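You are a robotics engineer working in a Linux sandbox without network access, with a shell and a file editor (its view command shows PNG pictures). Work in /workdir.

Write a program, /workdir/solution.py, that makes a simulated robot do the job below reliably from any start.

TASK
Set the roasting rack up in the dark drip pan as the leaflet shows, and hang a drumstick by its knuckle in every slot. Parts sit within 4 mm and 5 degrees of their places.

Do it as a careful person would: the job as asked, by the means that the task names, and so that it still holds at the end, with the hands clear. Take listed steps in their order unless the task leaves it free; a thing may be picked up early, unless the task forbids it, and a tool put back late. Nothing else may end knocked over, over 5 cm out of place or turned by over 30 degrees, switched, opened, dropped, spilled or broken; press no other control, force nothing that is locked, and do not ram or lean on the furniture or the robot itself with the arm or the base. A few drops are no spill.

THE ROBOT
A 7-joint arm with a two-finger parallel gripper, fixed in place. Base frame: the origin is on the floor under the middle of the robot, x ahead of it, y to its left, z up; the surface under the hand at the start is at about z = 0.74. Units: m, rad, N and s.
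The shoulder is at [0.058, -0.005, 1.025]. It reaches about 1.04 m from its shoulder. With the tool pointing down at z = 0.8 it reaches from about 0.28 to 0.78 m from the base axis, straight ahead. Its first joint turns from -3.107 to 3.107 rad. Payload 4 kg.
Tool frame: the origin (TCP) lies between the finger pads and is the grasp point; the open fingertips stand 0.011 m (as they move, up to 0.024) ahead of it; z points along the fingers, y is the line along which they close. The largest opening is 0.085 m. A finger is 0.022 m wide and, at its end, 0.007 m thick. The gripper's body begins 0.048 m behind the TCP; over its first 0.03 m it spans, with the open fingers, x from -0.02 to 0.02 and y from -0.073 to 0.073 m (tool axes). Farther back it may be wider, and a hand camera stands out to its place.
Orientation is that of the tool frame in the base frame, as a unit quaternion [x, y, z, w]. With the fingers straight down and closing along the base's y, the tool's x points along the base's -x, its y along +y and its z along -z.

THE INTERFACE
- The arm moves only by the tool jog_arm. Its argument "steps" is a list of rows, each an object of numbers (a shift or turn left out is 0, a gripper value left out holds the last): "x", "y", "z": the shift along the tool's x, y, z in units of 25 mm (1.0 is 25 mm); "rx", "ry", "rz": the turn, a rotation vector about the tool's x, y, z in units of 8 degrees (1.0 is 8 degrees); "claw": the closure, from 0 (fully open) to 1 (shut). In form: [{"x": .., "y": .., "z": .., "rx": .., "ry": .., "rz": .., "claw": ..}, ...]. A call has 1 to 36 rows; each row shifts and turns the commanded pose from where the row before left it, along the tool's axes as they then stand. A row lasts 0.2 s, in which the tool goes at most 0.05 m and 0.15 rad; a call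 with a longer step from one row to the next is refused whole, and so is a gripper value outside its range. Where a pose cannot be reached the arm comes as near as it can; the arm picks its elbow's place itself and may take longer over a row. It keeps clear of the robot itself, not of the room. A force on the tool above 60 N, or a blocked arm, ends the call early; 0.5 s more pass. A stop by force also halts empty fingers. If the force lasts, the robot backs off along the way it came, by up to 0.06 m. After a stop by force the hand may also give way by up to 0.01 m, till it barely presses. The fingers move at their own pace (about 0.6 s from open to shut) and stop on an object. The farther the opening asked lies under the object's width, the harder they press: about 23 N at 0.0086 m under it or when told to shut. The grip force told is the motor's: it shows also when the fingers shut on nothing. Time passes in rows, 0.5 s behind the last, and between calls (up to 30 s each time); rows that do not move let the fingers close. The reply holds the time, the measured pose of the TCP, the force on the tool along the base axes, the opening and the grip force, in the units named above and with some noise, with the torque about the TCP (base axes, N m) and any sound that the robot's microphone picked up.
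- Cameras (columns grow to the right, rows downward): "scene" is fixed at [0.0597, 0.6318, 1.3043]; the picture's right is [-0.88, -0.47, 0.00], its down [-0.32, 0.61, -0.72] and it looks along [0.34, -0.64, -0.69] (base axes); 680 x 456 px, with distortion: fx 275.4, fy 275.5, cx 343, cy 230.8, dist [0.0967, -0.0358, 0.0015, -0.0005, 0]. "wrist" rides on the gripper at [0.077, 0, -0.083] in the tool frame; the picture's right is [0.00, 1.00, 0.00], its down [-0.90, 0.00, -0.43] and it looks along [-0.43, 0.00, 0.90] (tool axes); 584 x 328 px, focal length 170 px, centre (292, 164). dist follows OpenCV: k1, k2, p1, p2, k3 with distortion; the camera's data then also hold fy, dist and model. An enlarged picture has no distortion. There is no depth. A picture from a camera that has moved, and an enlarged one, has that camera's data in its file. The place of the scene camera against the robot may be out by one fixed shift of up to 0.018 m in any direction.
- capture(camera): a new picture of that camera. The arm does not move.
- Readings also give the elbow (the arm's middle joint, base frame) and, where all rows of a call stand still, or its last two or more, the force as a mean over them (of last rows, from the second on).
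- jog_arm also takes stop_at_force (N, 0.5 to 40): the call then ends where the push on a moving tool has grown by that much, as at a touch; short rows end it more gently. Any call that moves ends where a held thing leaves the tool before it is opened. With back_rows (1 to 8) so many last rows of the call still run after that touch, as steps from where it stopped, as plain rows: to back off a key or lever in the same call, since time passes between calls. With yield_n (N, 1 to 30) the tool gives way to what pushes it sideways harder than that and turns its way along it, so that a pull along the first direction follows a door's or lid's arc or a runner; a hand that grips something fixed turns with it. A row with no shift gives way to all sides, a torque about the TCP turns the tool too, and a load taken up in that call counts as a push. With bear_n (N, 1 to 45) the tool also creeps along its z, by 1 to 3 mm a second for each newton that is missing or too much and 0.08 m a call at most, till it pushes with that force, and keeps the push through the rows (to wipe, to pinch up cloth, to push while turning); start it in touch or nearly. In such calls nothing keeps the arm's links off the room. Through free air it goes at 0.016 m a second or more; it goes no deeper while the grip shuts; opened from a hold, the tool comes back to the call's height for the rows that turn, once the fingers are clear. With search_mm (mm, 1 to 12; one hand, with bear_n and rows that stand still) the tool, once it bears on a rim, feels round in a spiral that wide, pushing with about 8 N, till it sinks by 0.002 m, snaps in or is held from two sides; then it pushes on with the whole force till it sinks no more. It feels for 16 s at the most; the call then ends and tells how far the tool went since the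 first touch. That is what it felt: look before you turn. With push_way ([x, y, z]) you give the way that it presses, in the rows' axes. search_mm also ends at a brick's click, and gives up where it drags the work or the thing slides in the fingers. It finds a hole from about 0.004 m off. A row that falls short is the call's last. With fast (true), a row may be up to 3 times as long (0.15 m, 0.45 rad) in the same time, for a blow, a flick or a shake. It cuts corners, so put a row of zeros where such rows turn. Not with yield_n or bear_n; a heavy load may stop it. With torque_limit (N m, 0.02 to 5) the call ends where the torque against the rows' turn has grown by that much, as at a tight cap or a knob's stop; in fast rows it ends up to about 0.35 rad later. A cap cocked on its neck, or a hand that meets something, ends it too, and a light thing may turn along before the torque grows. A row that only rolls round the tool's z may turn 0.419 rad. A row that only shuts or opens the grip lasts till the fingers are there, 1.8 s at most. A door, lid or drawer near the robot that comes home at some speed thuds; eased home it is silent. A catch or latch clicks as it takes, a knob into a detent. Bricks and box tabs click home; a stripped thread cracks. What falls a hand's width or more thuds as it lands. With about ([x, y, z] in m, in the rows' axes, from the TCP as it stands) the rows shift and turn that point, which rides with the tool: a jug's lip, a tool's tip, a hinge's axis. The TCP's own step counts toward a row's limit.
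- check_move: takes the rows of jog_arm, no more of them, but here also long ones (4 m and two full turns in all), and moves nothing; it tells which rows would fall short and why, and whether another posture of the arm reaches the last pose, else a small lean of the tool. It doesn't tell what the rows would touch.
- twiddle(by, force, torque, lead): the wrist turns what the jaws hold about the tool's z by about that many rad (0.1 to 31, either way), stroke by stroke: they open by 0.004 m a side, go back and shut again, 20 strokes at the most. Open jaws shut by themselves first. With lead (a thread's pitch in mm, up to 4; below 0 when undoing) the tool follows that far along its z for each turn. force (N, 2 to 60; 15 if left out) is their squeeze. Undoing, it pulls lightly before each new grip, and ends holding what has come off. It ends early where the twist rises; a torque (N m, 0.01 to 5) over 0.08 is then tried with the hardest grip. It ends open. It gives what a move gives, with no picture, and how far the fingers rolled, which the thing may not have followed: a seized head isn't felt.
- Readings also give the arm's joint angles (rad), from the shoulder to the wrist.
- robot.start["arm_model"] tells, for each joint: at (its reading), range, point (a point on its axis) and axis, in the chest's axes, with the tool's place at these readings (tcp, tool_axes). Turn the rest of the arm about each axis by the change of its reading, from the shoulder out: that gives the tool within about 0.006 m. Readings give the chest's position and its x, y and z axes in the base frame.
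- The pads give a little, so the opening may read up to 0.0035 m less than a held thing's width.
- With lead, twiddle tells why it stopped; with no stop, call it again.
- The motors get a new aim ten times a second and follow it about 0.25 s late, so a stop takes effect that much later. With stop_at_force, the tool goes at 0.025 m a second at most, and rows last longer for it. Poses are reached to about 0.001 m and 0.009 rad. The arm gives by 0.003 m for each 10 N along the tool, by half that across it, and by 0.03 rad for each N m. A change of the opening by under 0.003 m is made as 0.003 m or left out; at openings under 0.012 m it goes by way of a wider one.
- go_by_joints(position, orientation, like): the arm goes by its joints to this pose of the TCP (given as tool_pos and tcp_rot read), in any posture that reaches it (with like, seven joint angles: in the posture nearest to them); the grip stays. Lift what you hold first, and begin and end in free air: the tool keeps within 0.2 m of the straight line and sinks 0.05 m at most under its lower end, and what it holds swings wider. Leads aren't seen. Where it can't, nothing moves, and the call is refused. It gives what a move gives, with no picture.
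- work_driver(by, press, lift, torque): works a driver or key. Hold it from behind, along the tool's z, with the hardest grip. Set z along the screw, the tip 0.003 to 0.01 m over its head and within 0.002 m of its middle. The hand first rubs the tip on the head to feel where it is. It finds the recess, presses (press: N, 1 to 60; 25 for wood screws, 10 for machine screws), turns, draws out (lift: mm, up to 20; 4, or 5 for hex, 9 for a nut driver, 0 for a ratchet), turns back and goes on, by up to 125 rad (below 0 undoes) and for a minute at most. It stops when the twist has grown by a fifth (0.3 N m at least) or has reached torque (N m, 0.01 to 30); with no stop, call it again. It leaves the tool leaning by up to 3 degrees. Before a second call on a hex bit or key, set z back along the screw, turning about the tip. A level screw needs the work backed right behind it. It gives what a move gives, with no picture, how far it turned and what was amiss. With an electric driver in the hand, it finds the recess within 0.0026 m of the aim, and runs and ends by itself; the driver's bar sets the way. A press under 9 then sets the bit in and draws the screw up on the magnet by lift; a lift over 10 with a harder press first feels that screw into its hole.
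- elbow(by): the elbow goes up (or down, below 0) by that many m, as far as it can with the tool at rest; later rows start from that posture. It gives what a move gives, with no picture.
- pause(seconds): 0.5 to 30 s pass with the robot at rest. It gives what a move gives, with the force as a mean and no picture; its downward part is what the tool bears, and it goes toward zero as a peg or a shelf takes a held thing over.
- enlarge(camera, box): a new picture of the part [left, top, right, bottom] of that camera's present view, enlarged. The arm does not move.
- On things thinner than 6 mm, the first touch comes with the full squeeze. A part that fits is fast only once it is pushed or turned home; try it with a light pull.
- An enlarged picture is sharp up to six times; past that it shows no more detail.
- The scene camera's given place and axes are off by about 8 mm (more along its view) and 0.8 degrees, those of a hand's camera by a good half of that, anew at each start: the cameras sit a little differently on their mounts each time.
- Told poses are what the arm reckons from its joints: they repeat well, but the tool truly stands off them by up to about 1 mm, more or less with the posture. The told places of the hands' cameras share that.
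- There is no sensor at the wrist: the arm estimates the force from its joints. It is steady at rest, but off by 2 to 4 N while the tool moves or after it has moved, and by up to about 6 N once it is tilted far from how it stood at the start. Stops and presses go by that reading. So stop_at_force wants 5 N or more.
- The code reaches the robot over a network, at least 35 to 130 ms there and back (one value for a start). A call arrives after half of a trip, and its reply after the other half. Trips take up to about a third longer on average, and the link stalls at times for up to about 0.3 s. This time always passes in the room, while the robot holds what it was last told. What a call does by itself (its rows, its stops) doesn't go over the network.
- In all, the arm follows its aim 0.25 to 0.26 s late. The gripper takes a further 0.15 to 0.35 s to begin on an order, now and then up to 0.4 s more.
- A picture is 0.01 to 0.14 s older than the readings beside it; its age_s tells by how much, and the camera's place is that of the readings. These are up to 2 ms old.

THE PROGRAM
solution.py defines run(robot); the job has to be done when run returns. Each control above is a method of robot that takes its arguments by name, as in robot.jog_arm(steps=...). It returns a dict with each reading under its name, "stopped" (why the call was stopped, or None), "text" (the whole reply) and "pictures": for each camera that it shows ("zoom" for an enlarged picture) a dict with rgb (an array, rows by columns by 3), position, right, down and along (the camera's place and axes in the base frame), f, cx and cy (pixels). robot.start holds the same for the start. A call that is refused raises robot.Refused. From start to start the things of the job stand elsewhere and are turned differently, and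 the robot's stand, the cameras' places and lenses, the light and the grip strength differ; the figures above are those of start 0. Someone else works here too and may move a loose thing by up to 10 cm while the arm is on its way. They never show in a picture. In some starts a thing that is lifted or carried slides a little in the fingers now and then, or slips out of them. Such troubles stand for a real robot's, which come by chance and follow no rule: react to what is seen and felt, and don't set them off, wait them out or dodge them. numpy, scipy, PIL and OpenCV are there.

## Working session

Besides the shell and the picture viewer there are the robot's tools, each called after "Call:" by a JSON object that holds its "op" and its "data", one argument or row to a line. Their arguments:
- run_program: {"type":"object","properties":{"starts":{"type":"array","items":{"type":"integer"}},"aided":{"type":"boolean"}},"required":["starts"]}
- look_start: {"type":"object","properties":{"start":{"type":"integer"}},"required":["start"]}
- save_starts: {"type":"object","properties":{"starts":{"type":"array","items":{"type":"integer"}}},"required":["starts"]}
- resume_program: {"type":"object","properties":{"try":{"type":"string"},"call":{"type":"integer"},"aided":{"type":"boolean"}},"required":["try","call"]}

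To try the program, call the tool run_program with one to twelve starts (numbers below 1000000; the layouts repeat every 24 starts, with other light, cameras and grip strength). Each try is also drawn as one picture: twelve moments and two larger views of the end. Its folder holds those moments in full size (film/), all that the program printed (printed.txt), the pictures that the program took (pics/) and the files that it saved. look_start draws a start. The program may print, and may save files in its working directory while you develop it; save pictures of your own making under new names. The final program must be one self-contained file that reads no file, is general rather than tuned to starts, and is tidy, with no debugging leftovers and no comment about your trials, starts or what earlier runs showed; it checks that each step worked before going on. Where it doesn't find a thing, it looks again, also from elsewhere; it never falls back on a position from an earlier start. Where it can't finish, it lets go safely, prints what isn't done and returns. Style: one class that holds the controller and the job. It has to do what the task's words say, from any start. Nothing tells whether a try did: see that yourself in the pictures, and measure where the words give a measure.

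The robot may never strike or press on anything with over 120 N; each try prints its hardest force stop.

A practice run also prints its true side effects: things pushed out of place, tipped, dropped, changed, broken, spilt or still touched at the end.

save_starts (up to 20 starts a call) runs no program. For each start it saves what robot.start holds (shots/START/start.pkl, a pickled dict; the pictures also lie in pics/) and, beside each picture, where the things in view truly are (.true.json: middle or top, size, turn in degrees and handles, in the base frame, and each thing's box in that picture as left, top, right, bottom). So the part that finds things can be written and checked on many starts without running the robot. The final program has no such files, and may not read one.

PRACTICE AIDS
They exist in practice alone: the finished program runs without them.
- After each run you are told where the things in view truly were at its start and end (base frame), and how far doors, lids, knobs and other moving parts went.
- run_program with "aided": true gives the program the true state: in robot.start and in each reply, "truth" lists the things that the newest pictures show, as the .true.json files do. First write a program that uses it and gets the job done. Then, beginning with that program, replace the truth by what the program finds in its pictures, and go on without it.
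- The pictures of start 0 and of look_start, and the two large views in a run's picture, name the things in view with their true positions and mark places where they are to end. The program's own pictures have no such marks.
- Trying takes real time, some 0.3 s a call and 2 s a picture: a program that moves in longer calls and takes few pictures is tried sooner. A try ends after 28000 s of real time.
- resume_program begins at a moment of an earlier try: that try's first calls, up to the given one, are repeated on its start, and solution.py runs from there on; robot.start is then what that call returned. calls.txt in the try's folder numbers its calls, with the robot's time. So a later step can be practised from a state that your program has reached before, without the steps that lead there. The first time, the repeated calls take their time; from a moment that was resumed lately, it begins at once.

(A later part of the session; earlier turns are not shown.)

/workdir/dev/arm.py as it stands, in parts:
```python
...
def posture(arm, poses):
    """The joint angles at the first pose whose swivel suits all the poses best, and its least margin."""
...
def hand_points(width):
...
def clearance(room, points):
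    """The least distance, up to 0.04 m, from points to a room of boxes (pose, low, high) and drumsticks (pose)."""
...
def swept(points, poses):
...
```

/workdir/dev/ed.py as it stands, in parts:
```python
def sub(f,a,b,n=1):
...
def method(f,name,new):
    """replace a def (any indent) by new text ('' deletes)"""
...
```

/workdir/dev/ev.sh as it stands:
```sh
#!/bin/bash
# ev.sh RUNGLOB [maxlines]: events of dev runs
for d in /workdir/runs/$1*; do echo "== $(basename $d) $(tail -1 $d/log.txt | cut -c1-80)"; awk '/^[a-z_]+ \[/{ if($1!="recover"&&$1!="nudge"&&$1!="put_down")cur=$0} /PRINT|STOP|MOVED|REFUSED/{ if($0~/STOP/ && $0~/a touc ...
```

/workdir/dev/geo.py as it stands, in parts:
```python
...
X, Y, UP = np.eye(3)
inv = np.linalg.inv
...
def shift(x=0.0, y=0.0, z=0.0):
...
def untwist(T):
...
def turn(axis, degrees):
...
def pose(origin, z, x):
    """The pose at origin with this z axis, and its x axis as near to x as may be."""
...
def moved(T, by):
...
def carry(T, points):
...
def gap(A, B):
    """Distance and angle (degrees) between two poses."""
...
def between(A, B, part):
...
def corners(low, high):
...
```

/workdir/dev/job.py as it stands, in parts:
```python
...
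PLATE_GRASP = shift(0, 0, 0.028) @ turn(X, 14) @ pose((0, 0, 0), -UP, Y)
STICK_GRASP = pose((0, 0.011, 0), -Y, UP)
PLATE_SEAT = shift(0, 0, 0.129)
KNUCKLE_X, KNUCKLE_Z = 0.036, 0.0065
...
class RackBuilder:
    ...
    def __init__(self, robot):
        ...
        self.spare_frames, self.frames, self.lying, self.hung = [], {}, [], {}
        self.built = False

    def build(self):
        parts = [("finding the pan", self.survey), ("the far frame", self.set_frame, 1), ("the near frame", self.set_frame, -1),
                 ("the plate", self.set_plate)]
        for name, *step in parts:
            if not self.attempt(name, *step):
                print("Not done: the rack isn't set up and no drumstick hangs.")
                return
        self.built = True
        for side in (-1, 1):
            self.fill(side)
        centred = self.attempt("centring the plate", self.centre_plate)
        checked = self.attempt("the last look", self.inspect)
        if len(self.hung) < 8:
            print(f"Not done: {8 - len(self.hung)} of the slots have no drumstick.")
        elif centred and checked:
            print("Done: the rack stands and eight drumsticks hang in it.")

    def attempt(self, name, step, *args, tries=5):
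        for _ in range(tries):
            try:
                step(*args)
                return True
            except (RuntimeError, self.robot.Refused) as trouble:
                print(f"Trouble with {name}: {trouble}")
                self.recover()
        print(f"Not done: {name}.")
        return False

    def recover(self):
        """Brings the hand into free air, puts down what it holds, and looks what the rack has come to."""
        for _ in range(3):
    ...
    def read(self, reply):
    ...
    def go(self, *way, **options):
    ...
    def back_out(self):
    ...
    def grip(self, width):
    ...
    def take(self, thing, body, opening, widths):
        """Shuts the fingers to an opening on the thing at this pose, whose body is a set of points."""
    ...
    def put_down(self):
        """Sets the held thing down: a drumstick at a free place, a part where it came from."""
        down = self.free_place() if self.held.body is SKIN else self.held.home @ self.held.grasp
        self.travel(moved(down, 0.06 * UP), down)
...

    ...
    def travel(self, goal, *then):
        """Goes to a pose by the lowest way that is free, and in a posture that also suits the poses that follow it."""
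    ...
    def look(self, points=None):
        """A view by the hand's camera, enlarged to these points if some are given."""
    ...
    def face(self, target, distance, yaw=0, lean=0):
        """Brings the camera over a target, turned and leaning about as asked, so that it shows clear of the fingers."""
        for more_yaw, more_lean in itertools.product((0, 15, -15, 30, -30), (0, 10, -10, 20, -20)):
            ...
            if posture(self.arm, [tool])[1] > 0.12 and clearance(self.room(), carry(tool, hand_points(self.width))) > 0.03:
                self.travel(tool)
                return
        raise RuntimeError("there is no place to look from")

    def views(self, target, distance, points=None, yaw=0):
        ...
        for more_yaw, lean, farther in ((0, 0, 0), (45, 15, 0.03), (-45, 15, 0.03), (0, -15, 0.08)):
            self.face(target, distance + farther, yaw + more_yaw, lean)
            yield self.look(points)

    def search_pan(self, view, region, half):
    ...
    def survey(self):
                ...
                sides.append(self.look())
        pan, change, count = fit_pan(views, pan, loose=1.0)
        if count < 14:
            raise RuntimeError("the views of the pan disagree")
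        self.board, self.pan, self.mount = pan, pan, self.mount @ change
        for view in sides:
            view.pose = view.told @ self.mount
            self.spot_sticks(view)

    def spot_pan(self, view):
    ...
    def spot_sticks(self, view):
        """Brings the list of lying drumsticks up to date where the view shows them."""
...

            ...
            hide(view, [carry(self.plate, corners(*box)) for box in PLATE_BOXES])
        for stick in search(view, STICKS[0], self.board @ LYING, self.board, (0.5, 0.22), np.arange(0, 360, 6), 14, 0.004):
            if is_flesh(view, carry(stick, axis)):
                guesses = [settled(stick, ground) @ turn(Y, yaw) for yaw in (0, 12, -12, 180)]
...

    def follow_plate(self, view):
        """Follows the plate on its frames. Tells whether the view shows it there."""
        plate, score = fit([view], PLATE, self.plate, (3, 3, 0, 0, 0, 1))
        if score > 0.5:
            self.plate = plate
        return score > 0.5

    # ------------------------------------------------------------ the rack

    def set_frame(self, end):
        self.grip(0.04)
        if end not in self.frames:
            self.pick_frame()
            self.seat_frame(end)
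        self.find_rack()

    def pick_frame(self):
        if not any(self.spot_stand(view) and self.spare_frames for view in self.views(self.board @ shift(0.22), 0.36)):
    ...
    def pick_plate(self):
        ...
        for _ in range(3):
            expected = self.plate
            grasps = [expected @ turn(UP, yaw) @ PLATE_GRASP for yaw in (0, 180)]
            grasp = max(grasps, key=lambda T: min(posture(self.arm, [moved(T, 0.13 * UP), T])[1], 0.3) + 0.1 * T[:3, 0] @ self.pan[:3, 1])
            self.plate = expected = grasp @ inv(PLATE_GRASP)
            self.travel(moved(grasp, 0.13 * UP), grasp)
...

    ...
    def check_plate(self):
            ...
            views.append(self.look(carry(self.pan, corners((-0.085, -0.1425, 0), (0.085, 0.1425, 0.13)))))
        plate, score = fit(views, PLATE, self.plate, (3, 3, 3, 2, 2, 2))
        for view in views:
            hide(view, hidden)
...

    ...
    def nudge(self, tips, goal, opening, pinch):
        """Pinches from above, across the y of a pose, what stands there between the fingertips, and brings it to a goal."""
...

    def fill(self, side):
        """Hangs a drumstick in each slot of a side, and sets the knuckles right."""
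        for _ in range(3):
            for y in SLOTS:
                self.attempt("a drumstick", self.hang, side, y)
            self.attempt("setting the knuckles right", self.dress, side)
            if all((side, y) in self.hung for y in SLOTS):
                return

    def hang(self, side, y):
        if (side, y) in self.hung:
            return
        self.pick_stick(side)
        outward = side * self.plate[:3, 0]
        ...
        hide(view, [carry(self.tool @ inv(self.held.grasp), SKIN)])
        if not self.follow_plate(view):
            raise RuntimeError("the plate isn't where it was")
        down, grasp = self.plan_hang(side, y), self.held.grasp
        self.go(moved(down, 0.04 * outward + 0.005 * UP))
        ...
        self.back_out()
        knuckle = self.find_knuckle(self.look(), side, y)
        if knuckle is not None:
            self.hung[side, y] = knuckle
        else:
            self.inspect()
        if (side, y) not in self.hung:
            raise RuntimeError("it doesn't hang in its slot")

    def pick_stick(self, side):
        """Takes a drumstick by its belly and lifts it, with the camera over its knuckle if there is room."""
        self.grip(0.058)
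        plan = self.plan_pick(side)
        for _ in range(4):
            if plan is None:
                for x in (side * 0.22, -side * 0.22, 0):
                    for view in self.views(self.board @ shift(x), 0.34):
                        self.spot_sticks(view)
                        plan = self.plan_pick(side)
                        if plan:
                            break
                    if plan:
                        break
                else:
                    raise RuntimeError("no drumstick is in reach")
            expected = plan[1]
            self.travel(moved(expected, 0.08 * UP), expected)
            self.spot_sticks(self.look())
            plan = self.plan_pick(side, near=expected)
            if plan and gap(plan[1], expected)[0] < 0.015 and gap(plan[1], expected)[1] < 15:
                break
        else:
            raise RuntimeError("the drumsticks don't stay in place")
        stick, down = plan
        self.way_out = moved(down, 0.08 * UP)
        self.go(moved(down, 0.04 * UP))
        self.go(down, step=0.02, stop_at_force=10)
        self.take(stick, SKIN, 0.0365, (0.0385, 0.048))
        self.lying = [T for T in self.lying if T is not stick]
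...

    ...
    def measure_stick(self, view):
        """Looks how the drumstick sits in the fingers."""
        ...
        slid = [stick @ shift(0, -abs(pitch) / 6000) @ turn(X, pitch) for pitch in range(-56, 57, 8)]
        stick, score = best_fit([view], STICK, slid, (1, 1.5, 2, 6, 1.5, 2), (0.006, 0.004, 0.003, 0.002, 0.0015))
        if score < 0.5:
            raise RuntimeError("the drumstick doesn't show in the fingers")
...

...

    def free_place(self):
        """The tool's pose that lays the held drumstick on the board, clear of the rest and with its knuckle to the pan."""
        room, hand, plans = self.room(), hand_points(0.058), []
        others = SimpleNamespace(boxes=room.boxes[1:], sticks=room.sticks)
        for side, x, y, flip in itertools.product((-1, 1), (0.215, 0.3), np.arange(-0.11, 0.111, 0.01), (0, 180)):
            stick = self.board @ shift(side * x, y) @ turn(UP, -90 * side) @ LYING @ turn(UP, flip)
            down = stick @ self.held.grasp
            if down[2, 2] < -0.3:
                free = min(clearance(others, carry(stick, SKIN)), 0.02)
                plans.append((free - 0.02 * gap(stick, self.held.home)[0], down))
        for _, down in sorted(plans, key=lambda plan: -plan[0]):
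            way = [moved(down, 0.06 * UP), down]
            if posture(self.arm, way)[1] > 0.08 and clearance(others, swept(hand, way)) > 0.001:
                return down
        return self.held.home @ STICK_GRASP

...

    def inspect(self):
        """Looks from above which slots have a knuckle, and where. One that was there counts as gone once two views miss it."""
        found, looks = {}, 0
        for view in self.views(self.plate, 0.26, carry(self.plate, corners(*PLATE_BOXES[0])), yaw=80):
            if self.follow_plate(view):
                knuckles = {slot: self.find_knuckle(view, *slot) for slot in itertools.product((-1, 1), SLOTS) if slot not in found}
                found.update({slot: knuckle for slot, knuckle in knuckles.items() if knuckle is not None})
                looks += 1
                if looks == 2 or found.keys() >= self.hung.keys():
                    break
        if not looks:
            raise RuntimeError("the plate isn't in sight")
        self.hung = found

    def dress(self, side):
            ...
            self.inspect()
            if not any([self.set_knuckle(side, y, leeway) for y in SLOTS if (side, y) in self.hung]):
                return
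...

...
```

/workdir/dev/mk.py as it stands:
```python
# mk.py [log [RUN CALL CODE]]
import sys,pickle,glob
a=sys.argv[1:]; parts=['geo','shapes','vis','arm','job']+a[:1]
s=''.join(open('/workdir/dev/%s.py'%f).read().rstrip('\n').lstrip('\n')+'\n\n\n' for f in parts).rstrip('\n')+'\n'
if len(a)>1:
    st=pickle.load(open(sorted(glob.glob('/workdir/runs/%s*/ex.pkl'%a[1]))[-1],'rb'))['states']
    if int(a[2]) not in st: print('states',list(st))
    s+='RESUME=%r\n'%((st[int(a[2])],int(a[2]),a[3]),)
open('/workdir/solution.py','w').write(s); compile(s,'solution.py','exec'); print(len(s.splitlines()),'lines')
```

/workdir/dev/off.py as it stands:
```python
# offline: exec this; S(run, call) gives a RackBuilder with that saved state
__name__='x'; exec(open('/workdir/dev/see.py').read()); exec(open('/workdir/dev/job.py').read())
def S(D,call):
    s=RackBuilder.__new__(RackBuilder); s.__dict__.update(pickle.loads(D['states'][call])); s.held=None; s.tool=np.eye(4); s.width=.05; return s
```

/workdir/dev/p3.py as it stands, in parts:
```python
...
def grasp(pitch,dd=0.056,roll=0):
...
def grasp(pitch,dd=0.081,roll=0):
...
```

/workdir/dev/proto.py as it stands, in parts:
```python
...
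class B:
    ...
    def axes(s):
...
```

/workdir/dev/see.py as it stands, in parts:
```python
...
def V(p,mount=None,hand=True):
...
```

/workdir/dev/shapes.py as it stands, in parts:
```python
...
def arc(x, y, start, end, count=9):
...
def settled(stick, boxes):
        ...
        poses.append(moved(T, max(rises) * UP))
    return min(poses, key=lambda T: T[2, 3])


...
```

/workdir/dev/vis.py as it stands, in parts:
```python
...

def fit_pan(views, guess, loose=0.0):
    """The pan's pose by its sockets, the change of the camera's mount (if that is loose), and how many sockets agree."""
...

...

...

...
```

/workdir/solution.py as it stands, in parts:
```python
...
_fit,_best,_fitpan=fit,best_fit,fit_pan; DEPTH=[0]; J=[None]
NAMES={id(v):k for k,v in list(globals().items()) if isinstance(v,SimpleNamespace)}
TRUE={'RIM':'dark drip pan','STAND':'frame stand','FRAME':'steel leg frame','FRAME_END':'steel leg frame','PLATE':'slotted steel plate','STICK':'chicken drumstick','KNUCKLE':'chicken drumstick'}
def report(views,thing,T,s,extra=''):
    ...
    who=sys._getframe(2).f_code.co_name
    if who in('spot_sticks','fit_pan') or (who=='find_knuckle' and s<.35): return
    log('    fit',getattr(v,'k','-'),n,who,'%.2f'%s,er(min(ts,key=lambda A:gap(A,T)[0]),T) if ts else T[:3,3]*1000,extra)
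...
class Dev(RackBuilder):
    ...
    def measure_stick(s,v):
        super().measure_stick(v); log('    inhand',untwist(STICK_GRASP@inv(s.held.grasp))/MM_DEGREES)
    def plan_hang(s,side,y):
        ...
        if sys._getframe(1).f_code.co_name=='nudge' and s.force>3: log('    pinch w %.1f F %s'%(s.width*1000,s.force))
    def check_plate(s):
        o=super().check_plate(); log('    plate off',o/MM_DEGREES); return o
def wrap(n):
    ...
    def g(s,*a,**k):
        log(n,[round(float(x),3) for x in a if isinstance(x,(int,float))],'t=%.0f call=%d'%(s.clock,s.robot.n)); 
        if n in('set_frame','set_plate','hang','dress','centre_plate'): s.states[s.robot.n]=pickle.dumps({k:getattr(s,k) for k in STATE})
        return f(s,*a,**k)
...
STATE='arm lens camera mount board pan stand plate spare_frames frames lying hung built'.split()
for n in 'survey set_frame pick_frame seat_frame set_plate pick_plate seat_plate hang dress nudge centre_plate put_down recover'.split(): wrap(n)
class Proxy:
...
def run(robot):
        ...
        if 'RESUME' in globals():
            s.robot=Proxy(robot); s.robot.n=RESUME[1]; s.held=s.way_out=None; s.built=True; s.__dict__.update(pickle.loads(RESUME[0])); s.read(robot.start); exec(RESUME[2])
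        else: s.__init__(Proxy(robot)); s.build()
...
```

```bash
cd /workdir/dev; python - <<'E'
from ed import *
sub('shapes','return min(poses, key=lambda T: T[2, 3])','return min(poses, key=lambda T: carry(T, 0.002 * UP)[2])')
sub('job','''STICK_GRASP = pose((0, 0.011, 0), -Y, UP)
''','''BELLY = SimpleNamespace(at=shift(), grasp=pose((0, 0.011, 0), -Y, UP), opening=0.058, shut=0.0365, widths=(0.0385, 0.048))
SHANK = SimpleNamespace(at=shift(0, 0, 0.053), grasp=pose((0, 0.017, 0), -Y, UP), opening=0.036, shut=0.0115, widths=(0.0125, 0.024))
''')
sub('job','''        self.built = False
''','''        self.built, self.patience = False, 30
''')
method('job','build','''
    def build(self):
        parts = [("finding the pan", self.survey), ("the far frame", self.set_frame, 1), ("the near frame", self.set_frame, -1),
                 ("the plate", self.set_plate)]
        for name, *step in parts:
            if not self.attempt(name, *step):
                print(f"Not done: {name} and all that follows it.")
                return
        self.built = True
        done = {"setting the left knuckles right": self.fill(-1), "setting the right knuckles right": self.fill(1),
                "centring the plate": self.attempt("the plate", self.centre_plate),
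                "the last look": self.attempt("the last look", self.inspect)}
        left = [name for name in done if not done[name]] + [f"{8 - len(self.hung)} of the drumsticks"] * (len(self.hung) < 8)
        print(f"Not done: {', '.join(left)}." if left else "Done: the rack stands and eight drumsticks hang in it.")
''')
method('job','attempt','''
    def attempt(self, name, step, *args, tries=5):
        """Tells whether a step worked within some tries. All steps share one stock of patience."""
        for _ in range(min(tries, self.patience)):
            try:
                step(*args)
                return True
            except (RuntimeError, self.robot.Refused) as trouble:
                print(f"Trouble with {name}: {trouble}")
                self.patience -= 1
                self.recover()
        return False
''')
sub('job','''        pan, change, count = fit_pan(views, pan, loose=1.0)
        if count < 14:
            raise RuntimeError("the views of the pan disagree")
        self.board, self.pan, self.mount = pan, pan, self.mount @ change
        for view in sides:
            view.pose = view.told @ self.mount
            self.spot_sticks(view)
''','''        mount = self.mount
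        for _ in range(2):
            pan, change, count = fit_pan(views, pan, loose=1.0)
            mount = mount @ change
            for view in views + sides:
                view.pose = view.told @ mount
        if count < 14:
            raise RuntimeError("the views of the pan disagree")
        self.board, self.pan, self.mount = pan, pan, mount
        for view in sides:
            self.spot_sticks(view)
''')
sub('job','''        for stick in search(view, STICKS[0], self.board @ LYING, self.board, (0.5, 0.22), np.arange(0, 360, 6), 14, 0.004):
''','''        for stick in self.lying + search(view, STICKS[0], self.board @ LYING, self.board, (0.5, 0.22), np.arange(0, 360, 6), 14, 0.004):
''')
method('job','follow_plate','''
    def follow_plate(self, view):
        """Follows the plate on its frames, and with it the whole rack. Tells whether the view shows it."""
        hide(view, [carry(self.plate @ knuckle, corners((-0.012, -0.012, -0.004), (0.012, 0.012, 0.004))) for knuckle in self.hung.values()])
        spread, reaches = (3, 3, 1, 0, 0, 1), (0.008, 0.005, 0.003, 0.003)
        plate, score = fit([view], PLATE, self.plate, spread, reaches)
        if score < 0.52:
            guesses = search(view, PLATE, self.plate, self.plate, (0.12, 0.12), np.arange(-45, 46, 3), 2, 0.004)
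            plate, score = best_fit([view], PLATE, guesses, spread, reaches)
            if score < 0.65:
                return False
        plate[2, 3] = self.plate[2, 3]
        if gap(plate, self.plate)[0] > 0.005:
            self.pan = plate @ inv(self.plate) @ self.pan
        self.plate = plate
        return True
''')
sub('job','''        plate, score = fit(views, PLATE, self.plate, (3, 3, 3, 2, 2, 2))
''','''        plate, score = fit(views, PLATE, self.plate, (3, 3, 3, 2, 2, 2), REACHES[:4])
''')
method('job','fill','''
    def fill(self, side):
        """Hangs a drumstick in each slot of a side. Tells whether those that hang are set right."""
        for _ in range(3):
            for y in SLOTS:
                self.attempt("a drumstick", self.hang, side, y)
            right = [self.attempt("a knuckle", self.set_knuckle, side, y, tries=2) for y in SLOTS if (side, y) in self.hung]
            if all((side, y) in self.hung for y in SLOTS):
                break
        return all(right)
''')
sub('job','''        if not self.follow_plate(view):
            raise RuntimeError("the plate isn't where it was")
        down, grasp''','''        expected = self.plate
        if not self.follow_plate(view) or gap(self.plate, expected)[0] > 0.015:
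            raise RuntimeError("the plate isn't where it was")
        down, grasp''')
sub('job','''        knuckle = self.find_knuckle(self.look(), side, y)
        if knuckle is not None:
            self.hung[side, y] = knuckle
        else:
            self.inspect()
''','''        if not self.find_knuckle(side, y):
            self.inspect()
''')
method('job','pick_stick','''
    def pick_stick(self, side):
        """Takes a drumstick and lifts it. One that can't be taken as the hanging needs is only brought into the open."""
        plan = None
        for _ in range(4):
            views = (view for x in (0.22, -0.22, 0.4, -0.4, 0) for view in self.views(self.board @ shift(side * x), 0.34))
            while len(self.lying) + len(self.hung) < 8 and (view := next(views, None)):
                self.spot_sticks(view)
            expected = self.plan_pick(side, plan)
            self.grip(expected.hold.opening)
            self.travel(expected.over, expected.down)
            self.spot_sticks(self.look())
            plan = self.plan_pick(side, expected) if self.lying else None
            if plan and plan.hold is expected.hold and gap(plan.down, expected.down)[0] < 0.015 and gap(plan.down, expected.down)[1] < 15:
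                break
        else:
            raise RuntimeError("the drumsticks don't stay in place")
        self.lying, self.way_out = [T for T in self.lying if T is not plan.stick], plan.over
        self.go(between(plan.over, plan.down, 0.5))
        self.go(plan.down, step=0.02, stop_at_force=10)
        self.take(plan.stick, SKIN, plan.hold.shut, plan.hold.widths)
        self.back_out()
        if not plan.handy:
            across = carry(inv(self.pan) @ self.tool @ inv(self.held.grasp), SKIN)[:, 0]
            way = np.sign(carry(inv(self.pan), self.tool[:3, 3])[0])
            self.go(moved(self.tool, way * max(0.11 - (way * across).min(), 0) * self.pan[:3, 0]), step=0.015)
            raise RuntimeError("it lay badly and has to be laid down anew")
        self.measure_stick(self.look())
''')
method('job','plan_pick','''
    def plan_pick(self, side, earlier=None):
        """Which drumstick to take next, and how: if there is room, by its belly with the camera over its knuckle."""
        def rank(choice):
            (x, y, _), handy = carry(inv(self.pan), choice[0][:3, 3]), choice[1]
            return earlier is None or gap(choice[0], earlier.stick)[0] > 0.03, abs(x) > 0.12, not handy, x * side < 0, -y

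        ways = {True: list(itertools.product([BELLY], (0, 10, -10), [0], (8, 4, 0) if side > 0 else (4, 0))),
                False: list(itertools.product((BELLY, SHANK), (0, 20, -20, 40, -40), (0, 180), (0, -15, 15, -30, 30, -45, 40)))}
        for stick, handy in sorted(itertools.product(self.lying, ways), key=rank):
            room = self.room(without=stick)
            for hold, roll, flip, pitch in ways[handy]:
                down = stick @ hold.at @ turn(UP, roll) @ turn(Y, flip) @ turn(X, pitch) @ hold.grasp
                over, hand = moved(down, 0.08 * (UP if handy else -down[:3, 2])), hand_points(hold.opening)
                way = [between(over, down, part) for part in (0, 0.35, 0.7, 1)]
                if (clearance(room, swept(hand, way)) > 0.001 and clearance(room, swept(hand[hand[:, 2] < -0.03], way)) > 0.008
                        and posture(self.arm, [over, down])[1] > 0.1):
                    return SimpleNamespace(stick=stick, handy=handy, hold=hold, over=over, down=down)
        self.lying = []
        raise RuntimeError("no drumstick is in reach")
''')
sub('job','''        stick, score = best_fit([view], STICK, slid, (1, 1.5, 2, 6, 1.5, 2), (0.006, 0.004, 0.003, 0.002, 0.0015))
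''','''        stick, score = fit_stick(view, slid, (1, 1.5, 2, 6, 1.5, 2), (0.006, 0.004, 0.003, 0.002, 0.002))
''')
method('job','free_place','''
    def free_place(self):
        """The tool's pose that lays the held drumstick on the board, clear of the rest and best with its knuckle to the pan."""
        room, hand, plans = self.room(), hand_points(self.width + 0.014), []
        others = SimpleNamespace(boxes=room.boxes[len(TOP_BOXES):], sticks=room.sticks)
        for side, x, y, yaw in itertools.product((-1, 1), (0.215, 0.3), np.arange(-0.11, 0.111, 0.01), (0, 60, -60, 180)):
            stick = self.board @ shift(side * x, y) @ turn(UP, yaw - 90 * side) @ LYING
            free = min(clearance(others, carry(stick, SKIN)), 0.02)
            plans.append((free - 0.02 * gap(stick, self.held.home)[0] - 0.004 * bool(yaw), stick @ self.held.grasp))
        for _, down in sorted(plans, key=lambda plan: -plan[0]):
            way = [moved(down, 0.06 * UP), down]
            if posture(self.arm, way)[1] > 0.08 and clearance(others, swept(hand, way)) > 0.001:
                return down
        return self.held.home @ self.held.grasp
''')
method('job','find_knuckle','''
    def find_knuckle(self, side, y):
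        """Looks closely at a slot, and notes the pose of its knuckle in the plate's axes. Tells whether there is one."""
        slot = self.plate @ shift(side * KNUCKLE_X, y, KNUCKLE_Z)
        view = self.look(carry(slot, corners((-0.025, -0.02, 0), (0.025, 0.02, 0.008))))
        guesses = [slot @ shift(side * x) @ turn(UP, yaw) for x in np.arange(-0.008, 0.017, 0.004) for yaw in (0, 45, 90, 135)]
        knuckle, score = best_fit([view], KNUCKLE, guesses, (2, 2, 0, 0, 0, 20), (0.004, 0.003, 0.002, 0.002))
        found = score > 0.45 and is_flesh(view, carry(knuckle, np.c_[arc(0.006, 0.004, 0, 315, 8), np.full(8, 0.005)]))
        if found:
            self.hung[side, y] = inv(self.plate) @ knuckle
        return found
''')
method('job','inspect','''
    def inspect(self):
        """Looks from above which slots have a knuckle. One that was there counts as gone once two views miss it."""
        unseen, looks = set(itertools.product((-1, 1), SLOTS)), 0
        for view in self.views(self.plate, 0.26, yaw=80):
            if self.follow_plate(view):
                unseen, looks = {slot for slot in unseen if not self.find_knuckle(*slot)}, looks + 1
                if looks == 2 or unseen.isdisjoint(self.hung):
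                    break
        if not looks:
            raise RuntimeError("the plate isn't in sight")
        self.hung = {slot: knuckle for slot, knuckle in self.hung.items() if slot not in unseen}
''')
method('job','dress','')
method('job','set_knuckle','''
    def set_knuckle(self, side, y):
        """Shifts and turns a knuckle by its flat sides till it lies along its slot, where the leaflet has it."""
        place = shift(side * KNUCKLE_X, y, 0.002)
        for leeway in (1, 1, 1, 1.5, 2):
            if not any(self.follow_plate(view) and self.find_knuckle(side, y) for view in self.views(self.plate @ place, 0.2)):
                raise RuntimeError("it isn't in sight")
            knuckle = self.hung[side, y]
            yaw = (np.degrees(np.arctan2(knuckle[1, 0], knuckle[0, 0])) + 90 + 45 * side) % 180 - 90 - 45 * side
            if abs(knuckle[0, 3] - place[0, 3]) < 0.0014 * leeway and abs(yaw) < 1.2 + 1.3 * leeway:
                return
            tips = shift(knuckle[0, 3], y, 0.002) @ turn(UP, yaw)
            fingers = carry(tips, corners((-0.011, -0.027, 0.006), (0.011, 0.027, 0.02)))
            if abs(y) > 0.05 or (side * fingers[:, 0]).min() > 0.007:
                self.nudge(self.plate @ tips, self.plate @ place, 0.028, 0.017)
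            else:
                self.nudge(self.plate @ shift(*tips[:3, 3]), self.plate @ place @ shift(side * 0.003), 0.037, 0.023)
        raise RuntimeError("it doesn't stay in its place")
''')
# dev wrapper
sub('log',"NAMES={id(v):k for k,v in list(globals().items()) if isinstance(v,SimpleNamespace)}","NAMES={id(v):k for k,v in list(globals().items()) if isinstance(v,SimpleNamespace)}; NAMES.update({id(v):'STICK' for v in STICKS+[BRIGHT_STICK]})")
sub('log',"    if who in('spot_sticks','fit_pan')","    if who in('spot_sticks','fit_pan','fit_stick','<genexpr>') and n in('STICK','RIM')")
sub('log',"untwist(STICK_GRASP@inv(s.held.grasp))/MM_DEGREES)","untwist(BELLY.grasp@inv(s.held.grasp))/MM_DEGREES)")
sub('log',"'hang','dress','centre_plate'","'hang','set_knuckle','centre_plate'")
sub('log',"hang dress nudge","hang set_knuckle nudge")
sub('log',"s.built=True;","s.built=True; s.patience=30;")
sub('log',"    def check_plate(s):","""    def plan_pick(s,*a):
        p=super().plan_pick(*a); log('    pick',np.rint(1000*carry(inv(s.pan),p.stick[:3,3])),'handy' if p.handy else 'belly' if p.hold is BELLY else 'shank','lean %.0f'%np.degrees(np.arccos(-p.down[2,2]))); return p
    def check_plate(s):""")
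sub('log',"def fit_pan(views","""_fs=fit_stick
def fit_stick(view,*a):
    DEPTH[0]+=1; r=_fs(view,*a); DEPTH[0]-=1; report([view],STICKS[0],*r); return r
def fit_pan(views""")
sub('ev.sh'[:-3]+'_tmp','','') if 0 else None
E
grep -n "STICK_GRASP\|STICK\b\|RACK_BOX" geo.py shapes.py vis.py arm.py job.py; cd ..; python dev/mk.py log; python -m pyflakes solution.py 2>/dev/null | head
```

```text
shapes.py:154:BRIGHT_STICK = rolled_stick(0, tint=(1.2, 0, 0.2))
job.py:328:                stick = best_fit([view], BRIGHT_STICK, guesses, (12, 0, 8, 0, 12, 0), (0.02, 0.015, 0.01, 0.007))[0]
1345 lines
```

```bash
cd /workdir/dev; python - <<'E'
from ed import *
sub('job','''        """Brings the camera over a target, turned and leaning about as asked, so that it shows clear of the fingers."""''','''        """Brings the camera over a target, turned and leaning about as asked. Tells whether there is such a place."""''')
sub('job','''                self.travel(tool)
                return
        raise RuntimeError("there is no place to look from")
''','''                self.travel(tool)
                return True
        return False
''')
sub('job','''            self.face(target, distance + farther, yaw + more_yaw, lean)
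            yield self.look(points)
''','''            if self.face(target, distance + farther, yaw + more_yaw, lean):
                yield self.look(points)
''')
E
cat > /tmp/t1.py <<'E'
exec(open('/workdir/dev/off.py').read())
import time
D=load('021_start5'); c=max(c for c in D['states'] if c<400); s=S(D,c); p=D['pics'][78]; v=V(p); s.lying=[]; s.spot_sticks(v)
t=time.time(); pl=s.plan_pick(1); print(time.time()-t,carry(inv(s.pan),pl.stick[:3,3]),pl.handy,pl.hold is SHANK,(inv(s.pan)@pl.down).round(2))
s.width=.015; s.held=SimpleNamespace(grasp=inv(pl.stick)@pl.down,body=SKIN,home=pl.stick); s.lying=[T for T in s.lying if T is not pl.stick]
t=time.time(); d=s.free_place(); print(time.time()-t,(inv(s.pan)@d@inv(s.held.grasp)).round(2))
E
python /tmp/t1.py; cd ..; python dev/mk.py log
```

```text
0.9452409744262695 [ 0.01 -0.05  0.02] False True [[ 0.9   0.17 -0.41  0.07]
 [ 0.16 -0.99 -0.07 -0.04]
 [-0.42  0.   -0.91  0.04]
 [ 0.    0.    0.    1.  ]]
0.4828803539276123 [[-0.   -0.1  -0.99  0.3 ]
 [-1.    0.    0.   -0.08]
 [-0.    0.99 -0.1   0.02]
 [ 0.    0.    0.    1.  ]]
1345 lines
```

Call:
{"op": "run_program", "data": {
  "starts": [0,3,4,5,6,8],
  "aided": true
}}

```text
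start 0: the program ran to its end; ended at 2047 s after 884 calls; force stops 0; side effects: dr stick7 is still touched; picture: runs/022_start0/film.png
truly, at the start (base frame, m): dark drip pan middle [0.513, 0.179, 0.767], turned -45.0 degrees; steel leg frame middle [0.751, -0.078, 0.824], turned -45.0 degrees; steel leg frame middle [0.808, -0.022, 0.824], turned -45.0 degrees; slotted steel plate middle [0.221, 0.439, 0.764], turned -60.0 degrees; chicken drumstick middle [0.298, 0.239, 0.77], turned 48.0 degrees; chicken drumstick middle [0.354, 0.287, 0.77], turned 45.0 degrees; chicken drumstick middle [0.403, 0.337, 0.77], turned 40.0 degrees; chicken drumstick middle [0.463, 0.391, 0.77], turned 44.0 degrees; chicken drumstick middle [0.573, -0.037, 0.77], turned -140.0 degrees; chicken drumstick middle [0.617, 0.017, 0.77], turned -134.0 degrees; chicken drumstick middle [0.678, 0.067, 0.77], turned -136.0 degrees; chicken drumstick middle [0.728, 0.118, 0.77], turned -131.0 degrees; green cutting board middle [0.513, 0.179, 0.746], turned -45.0 degrees; frame stand middle [0.78, -0.049, 0.767], turned -45.0 degrees; drumstick rack leaflet middle [0.725, 0.387, 0.873], turned -42.0 degrees
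truly, at the end (base frame, m): dark drip pan middle [0.513, 0.179, 0.767], turned -45.0 degrees; steel leg frame middle [0.426, 0.093, 0.822], turned -45.0 degrees; steel leg frame middle [0.599, 0.265, 0.822], turned -45.0 degrees; slotted steel plate middle [0.513, 0.179, 0.89], turned -45.0 degrees; chicken drumstick middle [0.58, 0.254, 0.896], turned 143.0 degrees; chicken drumstick middle [0.475, 0.179, 0.834], turned 53.0 degrees; chicken drumstick middle [0.507, 0.225, 0.834], turned 55.0 degrees; chicken drumstick middle [0.541, 0.271, 0.834], turned 29.0 degrees; chicken drumstick middle [0.573, -0.037, 0.77], turned -140.0 degrees; chicken drumstick middle [0.617, 0.017, 0.77], turned -134.0 degrees; chicken drumstick middle [0.678, 0.067, 0.77], turned -136.0 degrees; chicken drumstick middle [0.379, 0.194, 0.85], turned 26.0 degrees; green cutting board middle [0.513, 0.179, 0.746], turned -45.0 degrees; drumstick rack leaflet middle [0.725, 0.387, 0.873], turned -42.0 degrees
the near frame: the arm fell short | letting go: the arm fell short | letting go: the arm fell short | letting go: the arm fell short | the plate: it slipped out of the fingers | a drumstick: it doesn't hang in its slot | a drumstick: it slid in the fingers | a drumstick: it slid in the fingers | letting go: it slipped out of the fingers | a drumstick: it slid in the fingers | a drumstick: it slid

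start 3: the program ran to its end; ended at 974 s after 559 calls; force stops 0; side effects: none; picture: runs/022_start3/film.png
truly, at the start (base frame, m): dark drip pan middle [0.549, 0.345, 0.767], turned -46.0 degrees; steel leg frame middle [0.783, 0.085, 0.824], turned -46.0 degrees; steel leg frame middle [0.841, 0.141, 0.824], turned -46.0 degrees; slotted steel plate middle [0.223, 0.649, 0.764], turned -52.0 degrees; chicken drumstick middle [0.334, 0.408, 0.77], turned 47.0 degrees; chicken drumstick middle [0.391, 0.455, 0.77], turned 44.0 degrees; chicken drumstick middle [0.441, 0.505, 0.77], turned 40.0 degrees; chicken drumstick middle [0.501, 0.558, 0.77], turned 43.0 degrees; chicken drumstick middle [0.606, 0.128, 0.77], turned -141.0 degrees; chicken drumstick middle [0.651, 0.182, 0.77], turned -135.0 degrees; chicken drumstick middle [0.712, 0.231, 0.77], turned -137.0 degrees; chicken drumstick middle [0.763, 0.281, 0.77], turned -132.0 degrees; green cutting board middle [0.549, 0.345, 0.746], turned -46.0 degrees
truly, at the end (base frame, m): dark drip pan middle [0.549, 0.345, 0.767], turned -46.0 degrees; steel leg frame middle [0.46, 0.261, 0.822], turned -46.0 degrees; steel leg frame middle [0.637, 0.43, 0.822], turned -46.0 degrees; slotted steel plate middle [0.55, 0.346, 0.89], turned -46.0 degrees; chicken drumstick middle [0.464, 0.315, 0.834], turned -46.0 degrees; chicken drumstick middle [0.504, 0.353, 0.834], turned -45.0 degrees; chicken drumstick middle [0.545, 0.391, 0.834], turned -47.0 degrees; chicken drumstick middle [0.585, 0.43, 0.834], turned -42.0 degrees; chicken drumstick middle [0.553, 0.302, 0.834], turned -46.0 degrees; chicken drumstick middle [0.594, 0.34, 0.834], turned -48.0 degrees; chicken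 drumstick middle [0.635, 0.377, 0.834], turned -51.0 degrees; chicken drumstick middle [0.513, 0.262, 0.834], turned -46.0 degrees; green cutting board middle [0.549, 0.345, 0.746], turned -46.0 degrees; frame stand middle [0.813, 0.114, 0.767], turned -46.0 degrees; drumstick rack leaflet middle [0.779, 0.631, 0.873], turned -46.0 degrees
the far frame: the arm fell short | a drumstick: it can't be hung as it is held | Done: the rack stands and eight drumsticks hang in it.

start 4: the program ran to its end; ended at 2970 s after 1249 calls; force stops 0; side effects: dr stick6 is still touched; picture: runs/022_start4/film.png
truly, at the start (base frame, m): dark drip pan middle [0.561, 0.19, 0.767], turned -46.0 degrees; steel leg frame middle [0.797, -0.068, 0.824], turned -46.0 degrees; steel leg frame middle [0.854, -0.012, 0.824], turned -46.0 degrees; slotted steel plate middle [0.291, 0.526, 0.764], turned 21.0 degrees; chicken drumstick middle [0.346, 0.251, 0.77], turned 47.0 degrees; chicken drumstick middle [0.402, 0.299, 0.77], turned 45.0 degrees; chicken drumstick middle [0.452, 0.349, 0.77], turned 40.0 degrees; chicken drumstick middle [0.511, 0.402, 0.77], turned 43.0 degrees; chicken drumstick middle [0.62, -0.026, 0.77], turned -140.0 degrees; chicken drumstick middle [0.664, 0.028, 0.77], turned -134.0 degrees; chicken drumstick middle [0.725, 0.078, 0.77], turned -136.0 degrees; chicken drumstick middle [0.775, 0.128, 0.77], turned -132.0 degrees; green cutting board middle [0.561, 0.19, 0.746], turned -46.0 degrees
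truly, at the end (base frame, m): dark drip pan middle [0.561, 0.19, 0.767], turned -46.0 degrees; steel leg frame middle [0.473, 0.105, 0.822], turned -46.0 degrees; steel leg frame middle [0.648, 0.275, 0.822], turned -46.0 degrees; slotted steel plate middle [0.561, 0.189, 0.89], turned -46.0 degrees; chicken drumstick middle [0.476, 0.156, 0.834], turned -46.0 degrees; chicken drumstick middle [0.53, 0.183, 0.837], turned 53.0 degrees; chicken drumstick middle [0.556, 0.235, 0.834], turned -48.0 degrees; chicken drumstick middle [0.597, 0.273, 0.834], turned -46.0 degrees; chicken drumstick middle [0.62, -0.026, 0.77], turned -140.0 degrees; chicken drumstick middle [0.664, 0.028, 0.77], turned -134.0 degrees; chicken drumstick middle [0.504, 0.206, 0.84], turned 55.0 degrees; chicken drumstick middle [0.804, 0.21, 0.758], turned 51.0 degrees; green cutting board middle [0.561, 0.19, 0.746], turned -46.0 degrees; drumstick rack leaflet middle [0.708, 0.451, 0.873], turned -42.0 degrees; frame stand middle [0.827, -0.039, 0.767], turned -46.0 degrees
a drumstick: the arm fell short | a drumstick: it doesn't hang in its slot | a drumstick: it slid in the fingers | a drumstick: it slid in the fingers | a drumstick: it slid in the fingers | a drumstick: it slid in the fingers | a drumstick: it doesn't hang in its slot | a drumstick: the plate isn't where it was | a drumstick: it slid in the fingers | a drumstick: it slid in the fingers | a drumst

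start 5: the program ran to its end; ended at 1155 s after 622 calls; force stops 0; side effects: none; picture: runs/022_start5/film.png
truly, at the start (base frame, m): dark drip pan middle [0.523, 0.24, 0.767], turned -46.0 degrees; steel leg frame middle [0.759, -0.019, 0.824], turned -46.0 degrees; steel leg frame middle [0.816, 0.036, 0.824], turned -46.0 degrees; slotted steel plate middle [0.245, 0.497, 0.764], turned -28.0 degrees; chicken drumstick middle [0.309, 0.302, 0.77], turned 47.0 degrees; chicken drumstick middle [0.365, 0.349, 0.77], turned 44.0 degrees; chicken drumstick middle [0.415, 0.399, 0.77], turned 40.0 degrees; chicken drumstick middle [0.474, 0.452, 0.77], turned 43.0 degrees; chicken drumstick middle [0.582, 0.023, 0.77], turned -140.0 degrees; chicken drumstick middle [0.626, 0.077, 0.77], turned -134.0 degrees; chicken drumstick middle [0.687, 0.127, 0.77], turned -136.0 degrees; chicken drumstick middle [0.737, 0.177, 0.77], turned -132.0 degrees; green cutting board middle [0.523, 0.24, 0.746], turned -46.0 degrees; drumstick rack leaflet middle [0.808, 0.433, 0.873], turned -40.0 degrees
truly, at the end (base frame, m): dark drip pan middle [0.522, 0.241, 0.767], turned -46.0 degrees; steel leg frame middle [0.434, 0.157, 0.822], turned -46.0 degrees; steel leg frame middle [0.61, 0.326, 0.822], turned -46.0 degrees; slotted steel plate middle [0.523, 0.243, 0.89], turned -46.0 degrees; chicken drumstick middle [0.438, 0.209, 0.834], turned -46.0 degrees; chicken drumstick middle [0.478, 0.249, 0.834], turned -44.0 degrees; chicken drumstick middle [0.517, 0.289, 0.834], turned -49.0 degrees; chicken drumstick middle [0.559, 0.328, 0.834], turned -46.0 degrees; chicken drumstick middle [0.488, 0.158, 0.834], turned -42.0 degrees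; chicken drumstick middle [0.528, 0.197, 0.834], turned -43.0 degrees; chicken drumstick middle [0.569, 0.236, 0.834], turned -42.0 degrees; chicken drumstick middle [0.609, 0.275, 0.834], turned -44.0 degrees; green cutting board middle [0.523, 0.24, 0.746], turned -46.0 degrees; drumstick rack leaflet middle [0.808, 0.433, 0.873], turned -40.0 degrees; frame stand middle [0.789, 0.01, 0.767], turned -46.0 degrees
a drumstick: it slipped out of the fingers | Not done: 3 of the drumsticks.

start 6: the program ran to its end; ended at 3356 s after 1380 calls; force stops 0; side effects: dr stick7 is still touched; picture: runs/022_start6/film.png
truly, at the start (base frame, m): dark drip pan middle [0.423, 0.335, 0.767], turned -46.0 degrees; steel leg frame middle [0.659, 0.076, 0.824], turned -46.0 degrees; steel leg frame middle [0.717, 0.132, 0.824], turned -46.0 degrees; slotted steel plate middle [0.178, 0.584, 0.764], turned -46.0 degrees; chicken drumstick middle [0.208, 0.396, 0.77], turned 47.0 degrees; chicken drumstick middle [0.264, 0.443, 0.77], turned 45.0 degrees; chicken drumstick middle [0.314, 0.493, 0.77], turned 40.0 degrees; chicken drumstick middle [0.373, 0.547, 0.77], turned 44.0 degrees; chicken drumstick middle [0.482, 0.118, 0.77], turned -140.0 degrees; chicken drumstick middle [0.526, 0.172, 0.77], turned -134.0 degrees; chicken drumstick middle [0.588, 0.222, 0.77], turned -136.0 degrees; chicken drumstick middle [0.637, 0.273, 0.77], turned -132.0 degrees; green cutting board middle [0.423, 0.335, 0.746], turned -46.0 degrees
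truly, at the end (base frame, m): dark drip pan middle [0.422, 0.335, 0.767], turned -45.0 degrees; steel leg frame middle [0.336, 0.25, 0.822], turned -45.0 degrees; steel leg frame middle [0.51, 0.421, 0.822], turned -45.0 degrees; slotted steel plate middle [0.424, 0.335, 0.89], turned -45.0 degrees; chicken drumstick middle [0.351, 0.286, 0.838], turned -38.0 degrees; chicken drumstick middle [0.386, 0.336, 0.834], turned 53.0 degrees; chicken drumstick middle [0.42, 0.38, 0.834], turned -44.0 degrees; chicken drumstick middle [0.46, 0.419, 0.834], turned -45.0 degrees; chicken drumstick middle [0.482, 0.118, 0.77], turned -140.0 degrees; chicken drumstick middle [0.526, 0.172, 0.77], turned -134.0 degrees; chicken drumstick middle [0.588, 0.222, 0.77], turned -136.0 degrees; chicken drumstick middle [0.33, 0.315, 0.84], turned 33.0 degrees; green cutting board middle [0.423, 0.335, 0.746], turned -46.0 degrees; drumstick rack leaflet middle [0.644, 0.552, 0.873], turned -54.0 degrees; frame stand middle [0.689, 0.106, 0.767], turned -46.0 degrees
a drumstick: the plate isn't where it was | a drumstick: it doesn't hang in its slot | a drumstick: it slid in the fingers | a drumstick: it slid in the fingers | a drumstick: it slid in the fingers | a drumstick: it slid in the fingers | a drumstick: it slid in the fingers | a drumstick: it slid in the fingers | a drumstick: it slid in the fingers | a drumstick: it slid in the fingers | a drumsti

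start 8: the program ran to its end; ended at 173 s after 82 calls; force stops 0; side effects: dr leg0 on the floor; picture: runs/022_start8/film.png
truly, at the start (base frame, m): dark drip pan middle [0.447, 0.31, 0.767], turned -46.0 degrees; steel leg frame middle [0.682, 0.05, 0.824], turned -46.0 degrees; steel leg frame middle [0.739, 0.106, 0.824], turned -46.0 degrees; slotted steel plate middle [0.205, 0.562, 0.764], turned -46.0 degrees; chicken drumstick middle [0.233, 0.373, 0.77], turned 47.0 degrees; chicken drumstick middle [0.289, 0.42, 0.77], turned 44.0 degrees; chicken drumstick middle [0.34, 0.47, 0.77], turned 39.0 degrees; chicken drumstick middle [0.4, 0.523, 0.77], turned 43.0 degrees; chicken drumstick middle [0.505, 0.093, 0.77], turned -141.0 degrees; chicken drumstick middle [0.55, 0.147, 0.77], turned -135.0 degrees; chicken drumstick middle [0.611, 0.196, 0.77], turned -137.0 degrees; chicken drumstick middle [0.661, 0.247, 0.77], turned -132.0 degrees
truly, at the end (base frame, m): dark drip pan middle [0.447, 0.311, 0.767], turned -46.0 degrees; steel leg frame middle [0.483, 0.179, 0.003], turned 96.0 degrees; steel leg frame middle [0.535, 0.395, 0.822], turned -46.0 degrees; slotted steel plate middle [0.205, 0.562, 0.764], turned -46.0 degrees; chicken drumstick middle [0.233, 0.373, 0.77], turned 47.0 degrees; chicken drumstick middle [0.289, 0.42, 0.77], turned 44.0 degrees; chicken drumstick middle [0.34, 0.47, 0.77], turned 39.0 degrees; chicken drumstick middle [0.4, 0.523, 0.77], turned 43.0 degrees; chicken drumstick middle [0.505, 0.094, 0.77], turned -141.0 degrees; chicken drumstick middle [0.55, 0.147, 0.77], turned -135.0 degrees; chicken drumstick middle [0.611, 0.196, 0.77], turned -137.0 degrees; chicken drumstick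 middle [0.661, 0.247, 0.77], turned -132.0 degrees; frame stand middle [0.712, 0.079, 0.767], turned -46.0 degrees; green cutting board middle [0.447, 0.31, 0.746], turned -46.0 degrees
the near frame: it slipped out of the fingers | the near frame: no frame shows in the stand | the near frame: no frame shows in the stand | the near frame: no frame shows in the stand | the near frame: no frame shows in the stand | Not done: the near frame and all that follows it.
```

```bash
cd /workdir/dev; ./ev.sh 022 9
```

```text
== 022_start0 END t=2047 calls=884 pics=330 real=1969 cpu=326
seat_frame [-1.0] t=88 call=44: STOP 96.9 row 4: the force on the tool changed by as much as was asked | the arm fell short | the arm fell short | the arm fell short | the arm fell short | 
pick_plate [] t=143 call=79: STOP 161.1 row 5: the held thing left the tool | it slipped out of the fingers | 
seat_plate [] t=175 call=96: STOP 187.2 row 7: the force on the tool changed by as much as was asked | 
hang [-1.0, -0.028] t=335 call=180: it doesn't hang in its slot | 
hang [-1.0, -0.028] t=398 call=221: REFUSED go_by_joints it found no way there; nothing moved [0.84, -0.01, -0.02, 2.13, -0.44, 0.72, 1.0] [1.76, 0.45, 0.0, 1.52, 0.46, 1.29, -1.92] False | REFUSED go_by_joints it found no way the
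hang [-1.0, -0.028] t=612 call=316: REFUSED go_by_joints it found no way there; nothing moved [0.86, -0.01, 0.0, 2.13, -0.44, 0.71, 1.0] [1.76, 0.45, 0.0, 1.52, 0.46, 1.29, -1.92] False | REFUSED go_by_joints it found no way there
hang [-1.0, -0.028] t=812 call=394: REFUSED go_by_joints it found no way there; nothing moved [0.81, -0.01, -0.05, 2.13, -0.45, 0.72, 1.0] [1.76, 0.45, 0.0, 1.52, 0.46, 1.29, -1.92] False | REFUSED go_by_joints it found no way the
hang [-1.0, -0.028] t=1044 call=502: REFUSED go_by_joints it found no way there; nothing moved [0.84, -0.0, -0.03, 2.13, -0.43, 0.72, 0.98] [1.76, 0.45, 0.0, 1.52, 0.46, 1.29, -1.92] False | REFUSED go_by_joints it found no way th
hang [-1.0, -0.084] t=1266 call=587: REFUSED go_by_joints it found no way there; nothing moved [0.86, -0.0, -0.0, 2.13, -0.43, 0.72, 0.98] [1.76, 0.45, 0.0, 1.52, 0.46, 1.29, -1.92] False | REFUSED go_by_joints it found no way the

== 022_start3 END t=973 calls=559 pics=157 real=948 cpu=80
seat_frame [1.0] t=49 call=24: the arm fell short | 
seat_plate [] t=118 call=63: STOP 126.3 row 6: the force on the tool changed by as much as was asked | 
hang [1.0, 0.084] t=524 call=304: it can't be hung as it is held | MOVED drumstick [0.423, 0.496, 0.77] 43.0 96 | 
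centre_plate [] t=947 call=542: PRINT Done: the rack stands and eight drumsticks hang in it. | 

== 022_start4 END t=2969 calls=1249 pics=529 real=2760 cpu=488
seat_plate [] t=144 call=68: STOP 152.9 row 7: the force on the tool changed by as much as was asked | 
hang [-1.0, 0.084] t=181 call=85: REFUSED go_by_joints it found no way there; nothing moved [1.8, 0.85, 1.33, 1.86, -0.45, 0.38, -0.85] [1.73, 0.88, 1.11, 2.03, 0.89, 0.54, 0.99] True | REFUSED go_by_joints it found no way there; 
hang [-1.0, -0.028] t=314 call=165: it doesn't hang in its slot | 
hang [-1.0, -0.028] t=372 call=206: it slid in the fingers | 
hang [-1.0, -0.028] t=564 call=281: REFUSED go_by_joints it found no way there; nothing moved [1.84, 0.98, 1.03, 2.06, 0.13, 0.44, -1.82] [1.96, 1.53, 1.09, 1.95, 0.3, 0.47, -2.22] True | REFUSED go_by_joints it found no way there
hang [-1.0, -0.028] t=760 call=372: it slid in the fingers | 
hang [-1.0, -0.028] t=946 call=445: it slid in the fingers | 
hang [-1.0, -0.084] t=1135 call=518: it doesn't hang in its slot | 
hang [-1.0, -0.084] t=1322 call=599: the plate isn't where it was | STOP 1513.5 row 4: the force on the tool changed by as much as was asked | 

== 022_start5 END t=1154 calls=622 pics=200 real=1146 cpu=84
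seat_frame [-1.0] t=84 call=45: STOP 93.5 row 10: the force on the tool changed by as much as was asked | 
seat_plate [] t=119 call=64: STOP 126.4 row 6: the force on the tool changed by as much as was asked | 
hang [-1.0, 0.028] t=293 call=144: STOP 315.6 row 6: the held thing left the tool | it slipped out of the fingers | 
centre_plate [] t=1041 call=568: PRINT Not done: 3 of the drumsticks. | 

== 022_start6 END t=3356 calls=1380 pics=566 real=3053 cpu=524
seat_frame [1.0] t=49 call=24: STOP 57.4 row 10: the force on the tool changed by as much as was asked | 
seat_frame [-1.0] t=80 call=45: STOP 89.1 row 10: the force on the tool changed by as much as was asked | 
seat_plate [] t=115 call=66: STOP 122.2 row 6: the force on the tool changed by as much as was asked | 
hang [-1.0, 0.084] t=149 call=82: REFUSED go_by_joints it found no way there; nothing moved [1.74, 1.0, 0.63, 1.47, 0.46, 0.82, -2.12] [2.02, 1.39, 0.9, 1.62, 0.69, 0.71, -2.43] True | REFUSED go_by_joints it found no way there; n
hang [-1.0, -0.028] t=300 call=186: it doesn't hang in its slot | 
hang [-1.0, -0.028] t=357 call=227: it slid in the fingers | 
hang [-1.0, -0.028] t=553 call=301: it slid in the fingers | 
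hang [-1.0, -0.028] t=748 call=375: it slid in the fingers | 
hang [-1.0, -0.028] t=944 call=449: it slid in the fingers | STOP 1128.4 row 3: the force on the tool changed by as much as was asked | 

== 022_start8 END t=173 calls=82 pics=30 real=155 cpu=10
seat_frame [-1.0] t=85 call=45: STOP 87.6 the held thing left the tool | it slipped out of the fingers | 
pick_frame [] t=89 call=47: MOVED steel leg frame [0.483, 0.179, 0.003] 96.0 90 | no frame shows in the stand | 
pick_frame [] t=111 call=56: no frame shows in the stand | 
pick_frame [] t=132 call=65: no frame shows in the stand | 
pick_frame [] t=153 call=74: no frame shows in the stand | PRINT Not done: the near frame and all that follows it. | 
```

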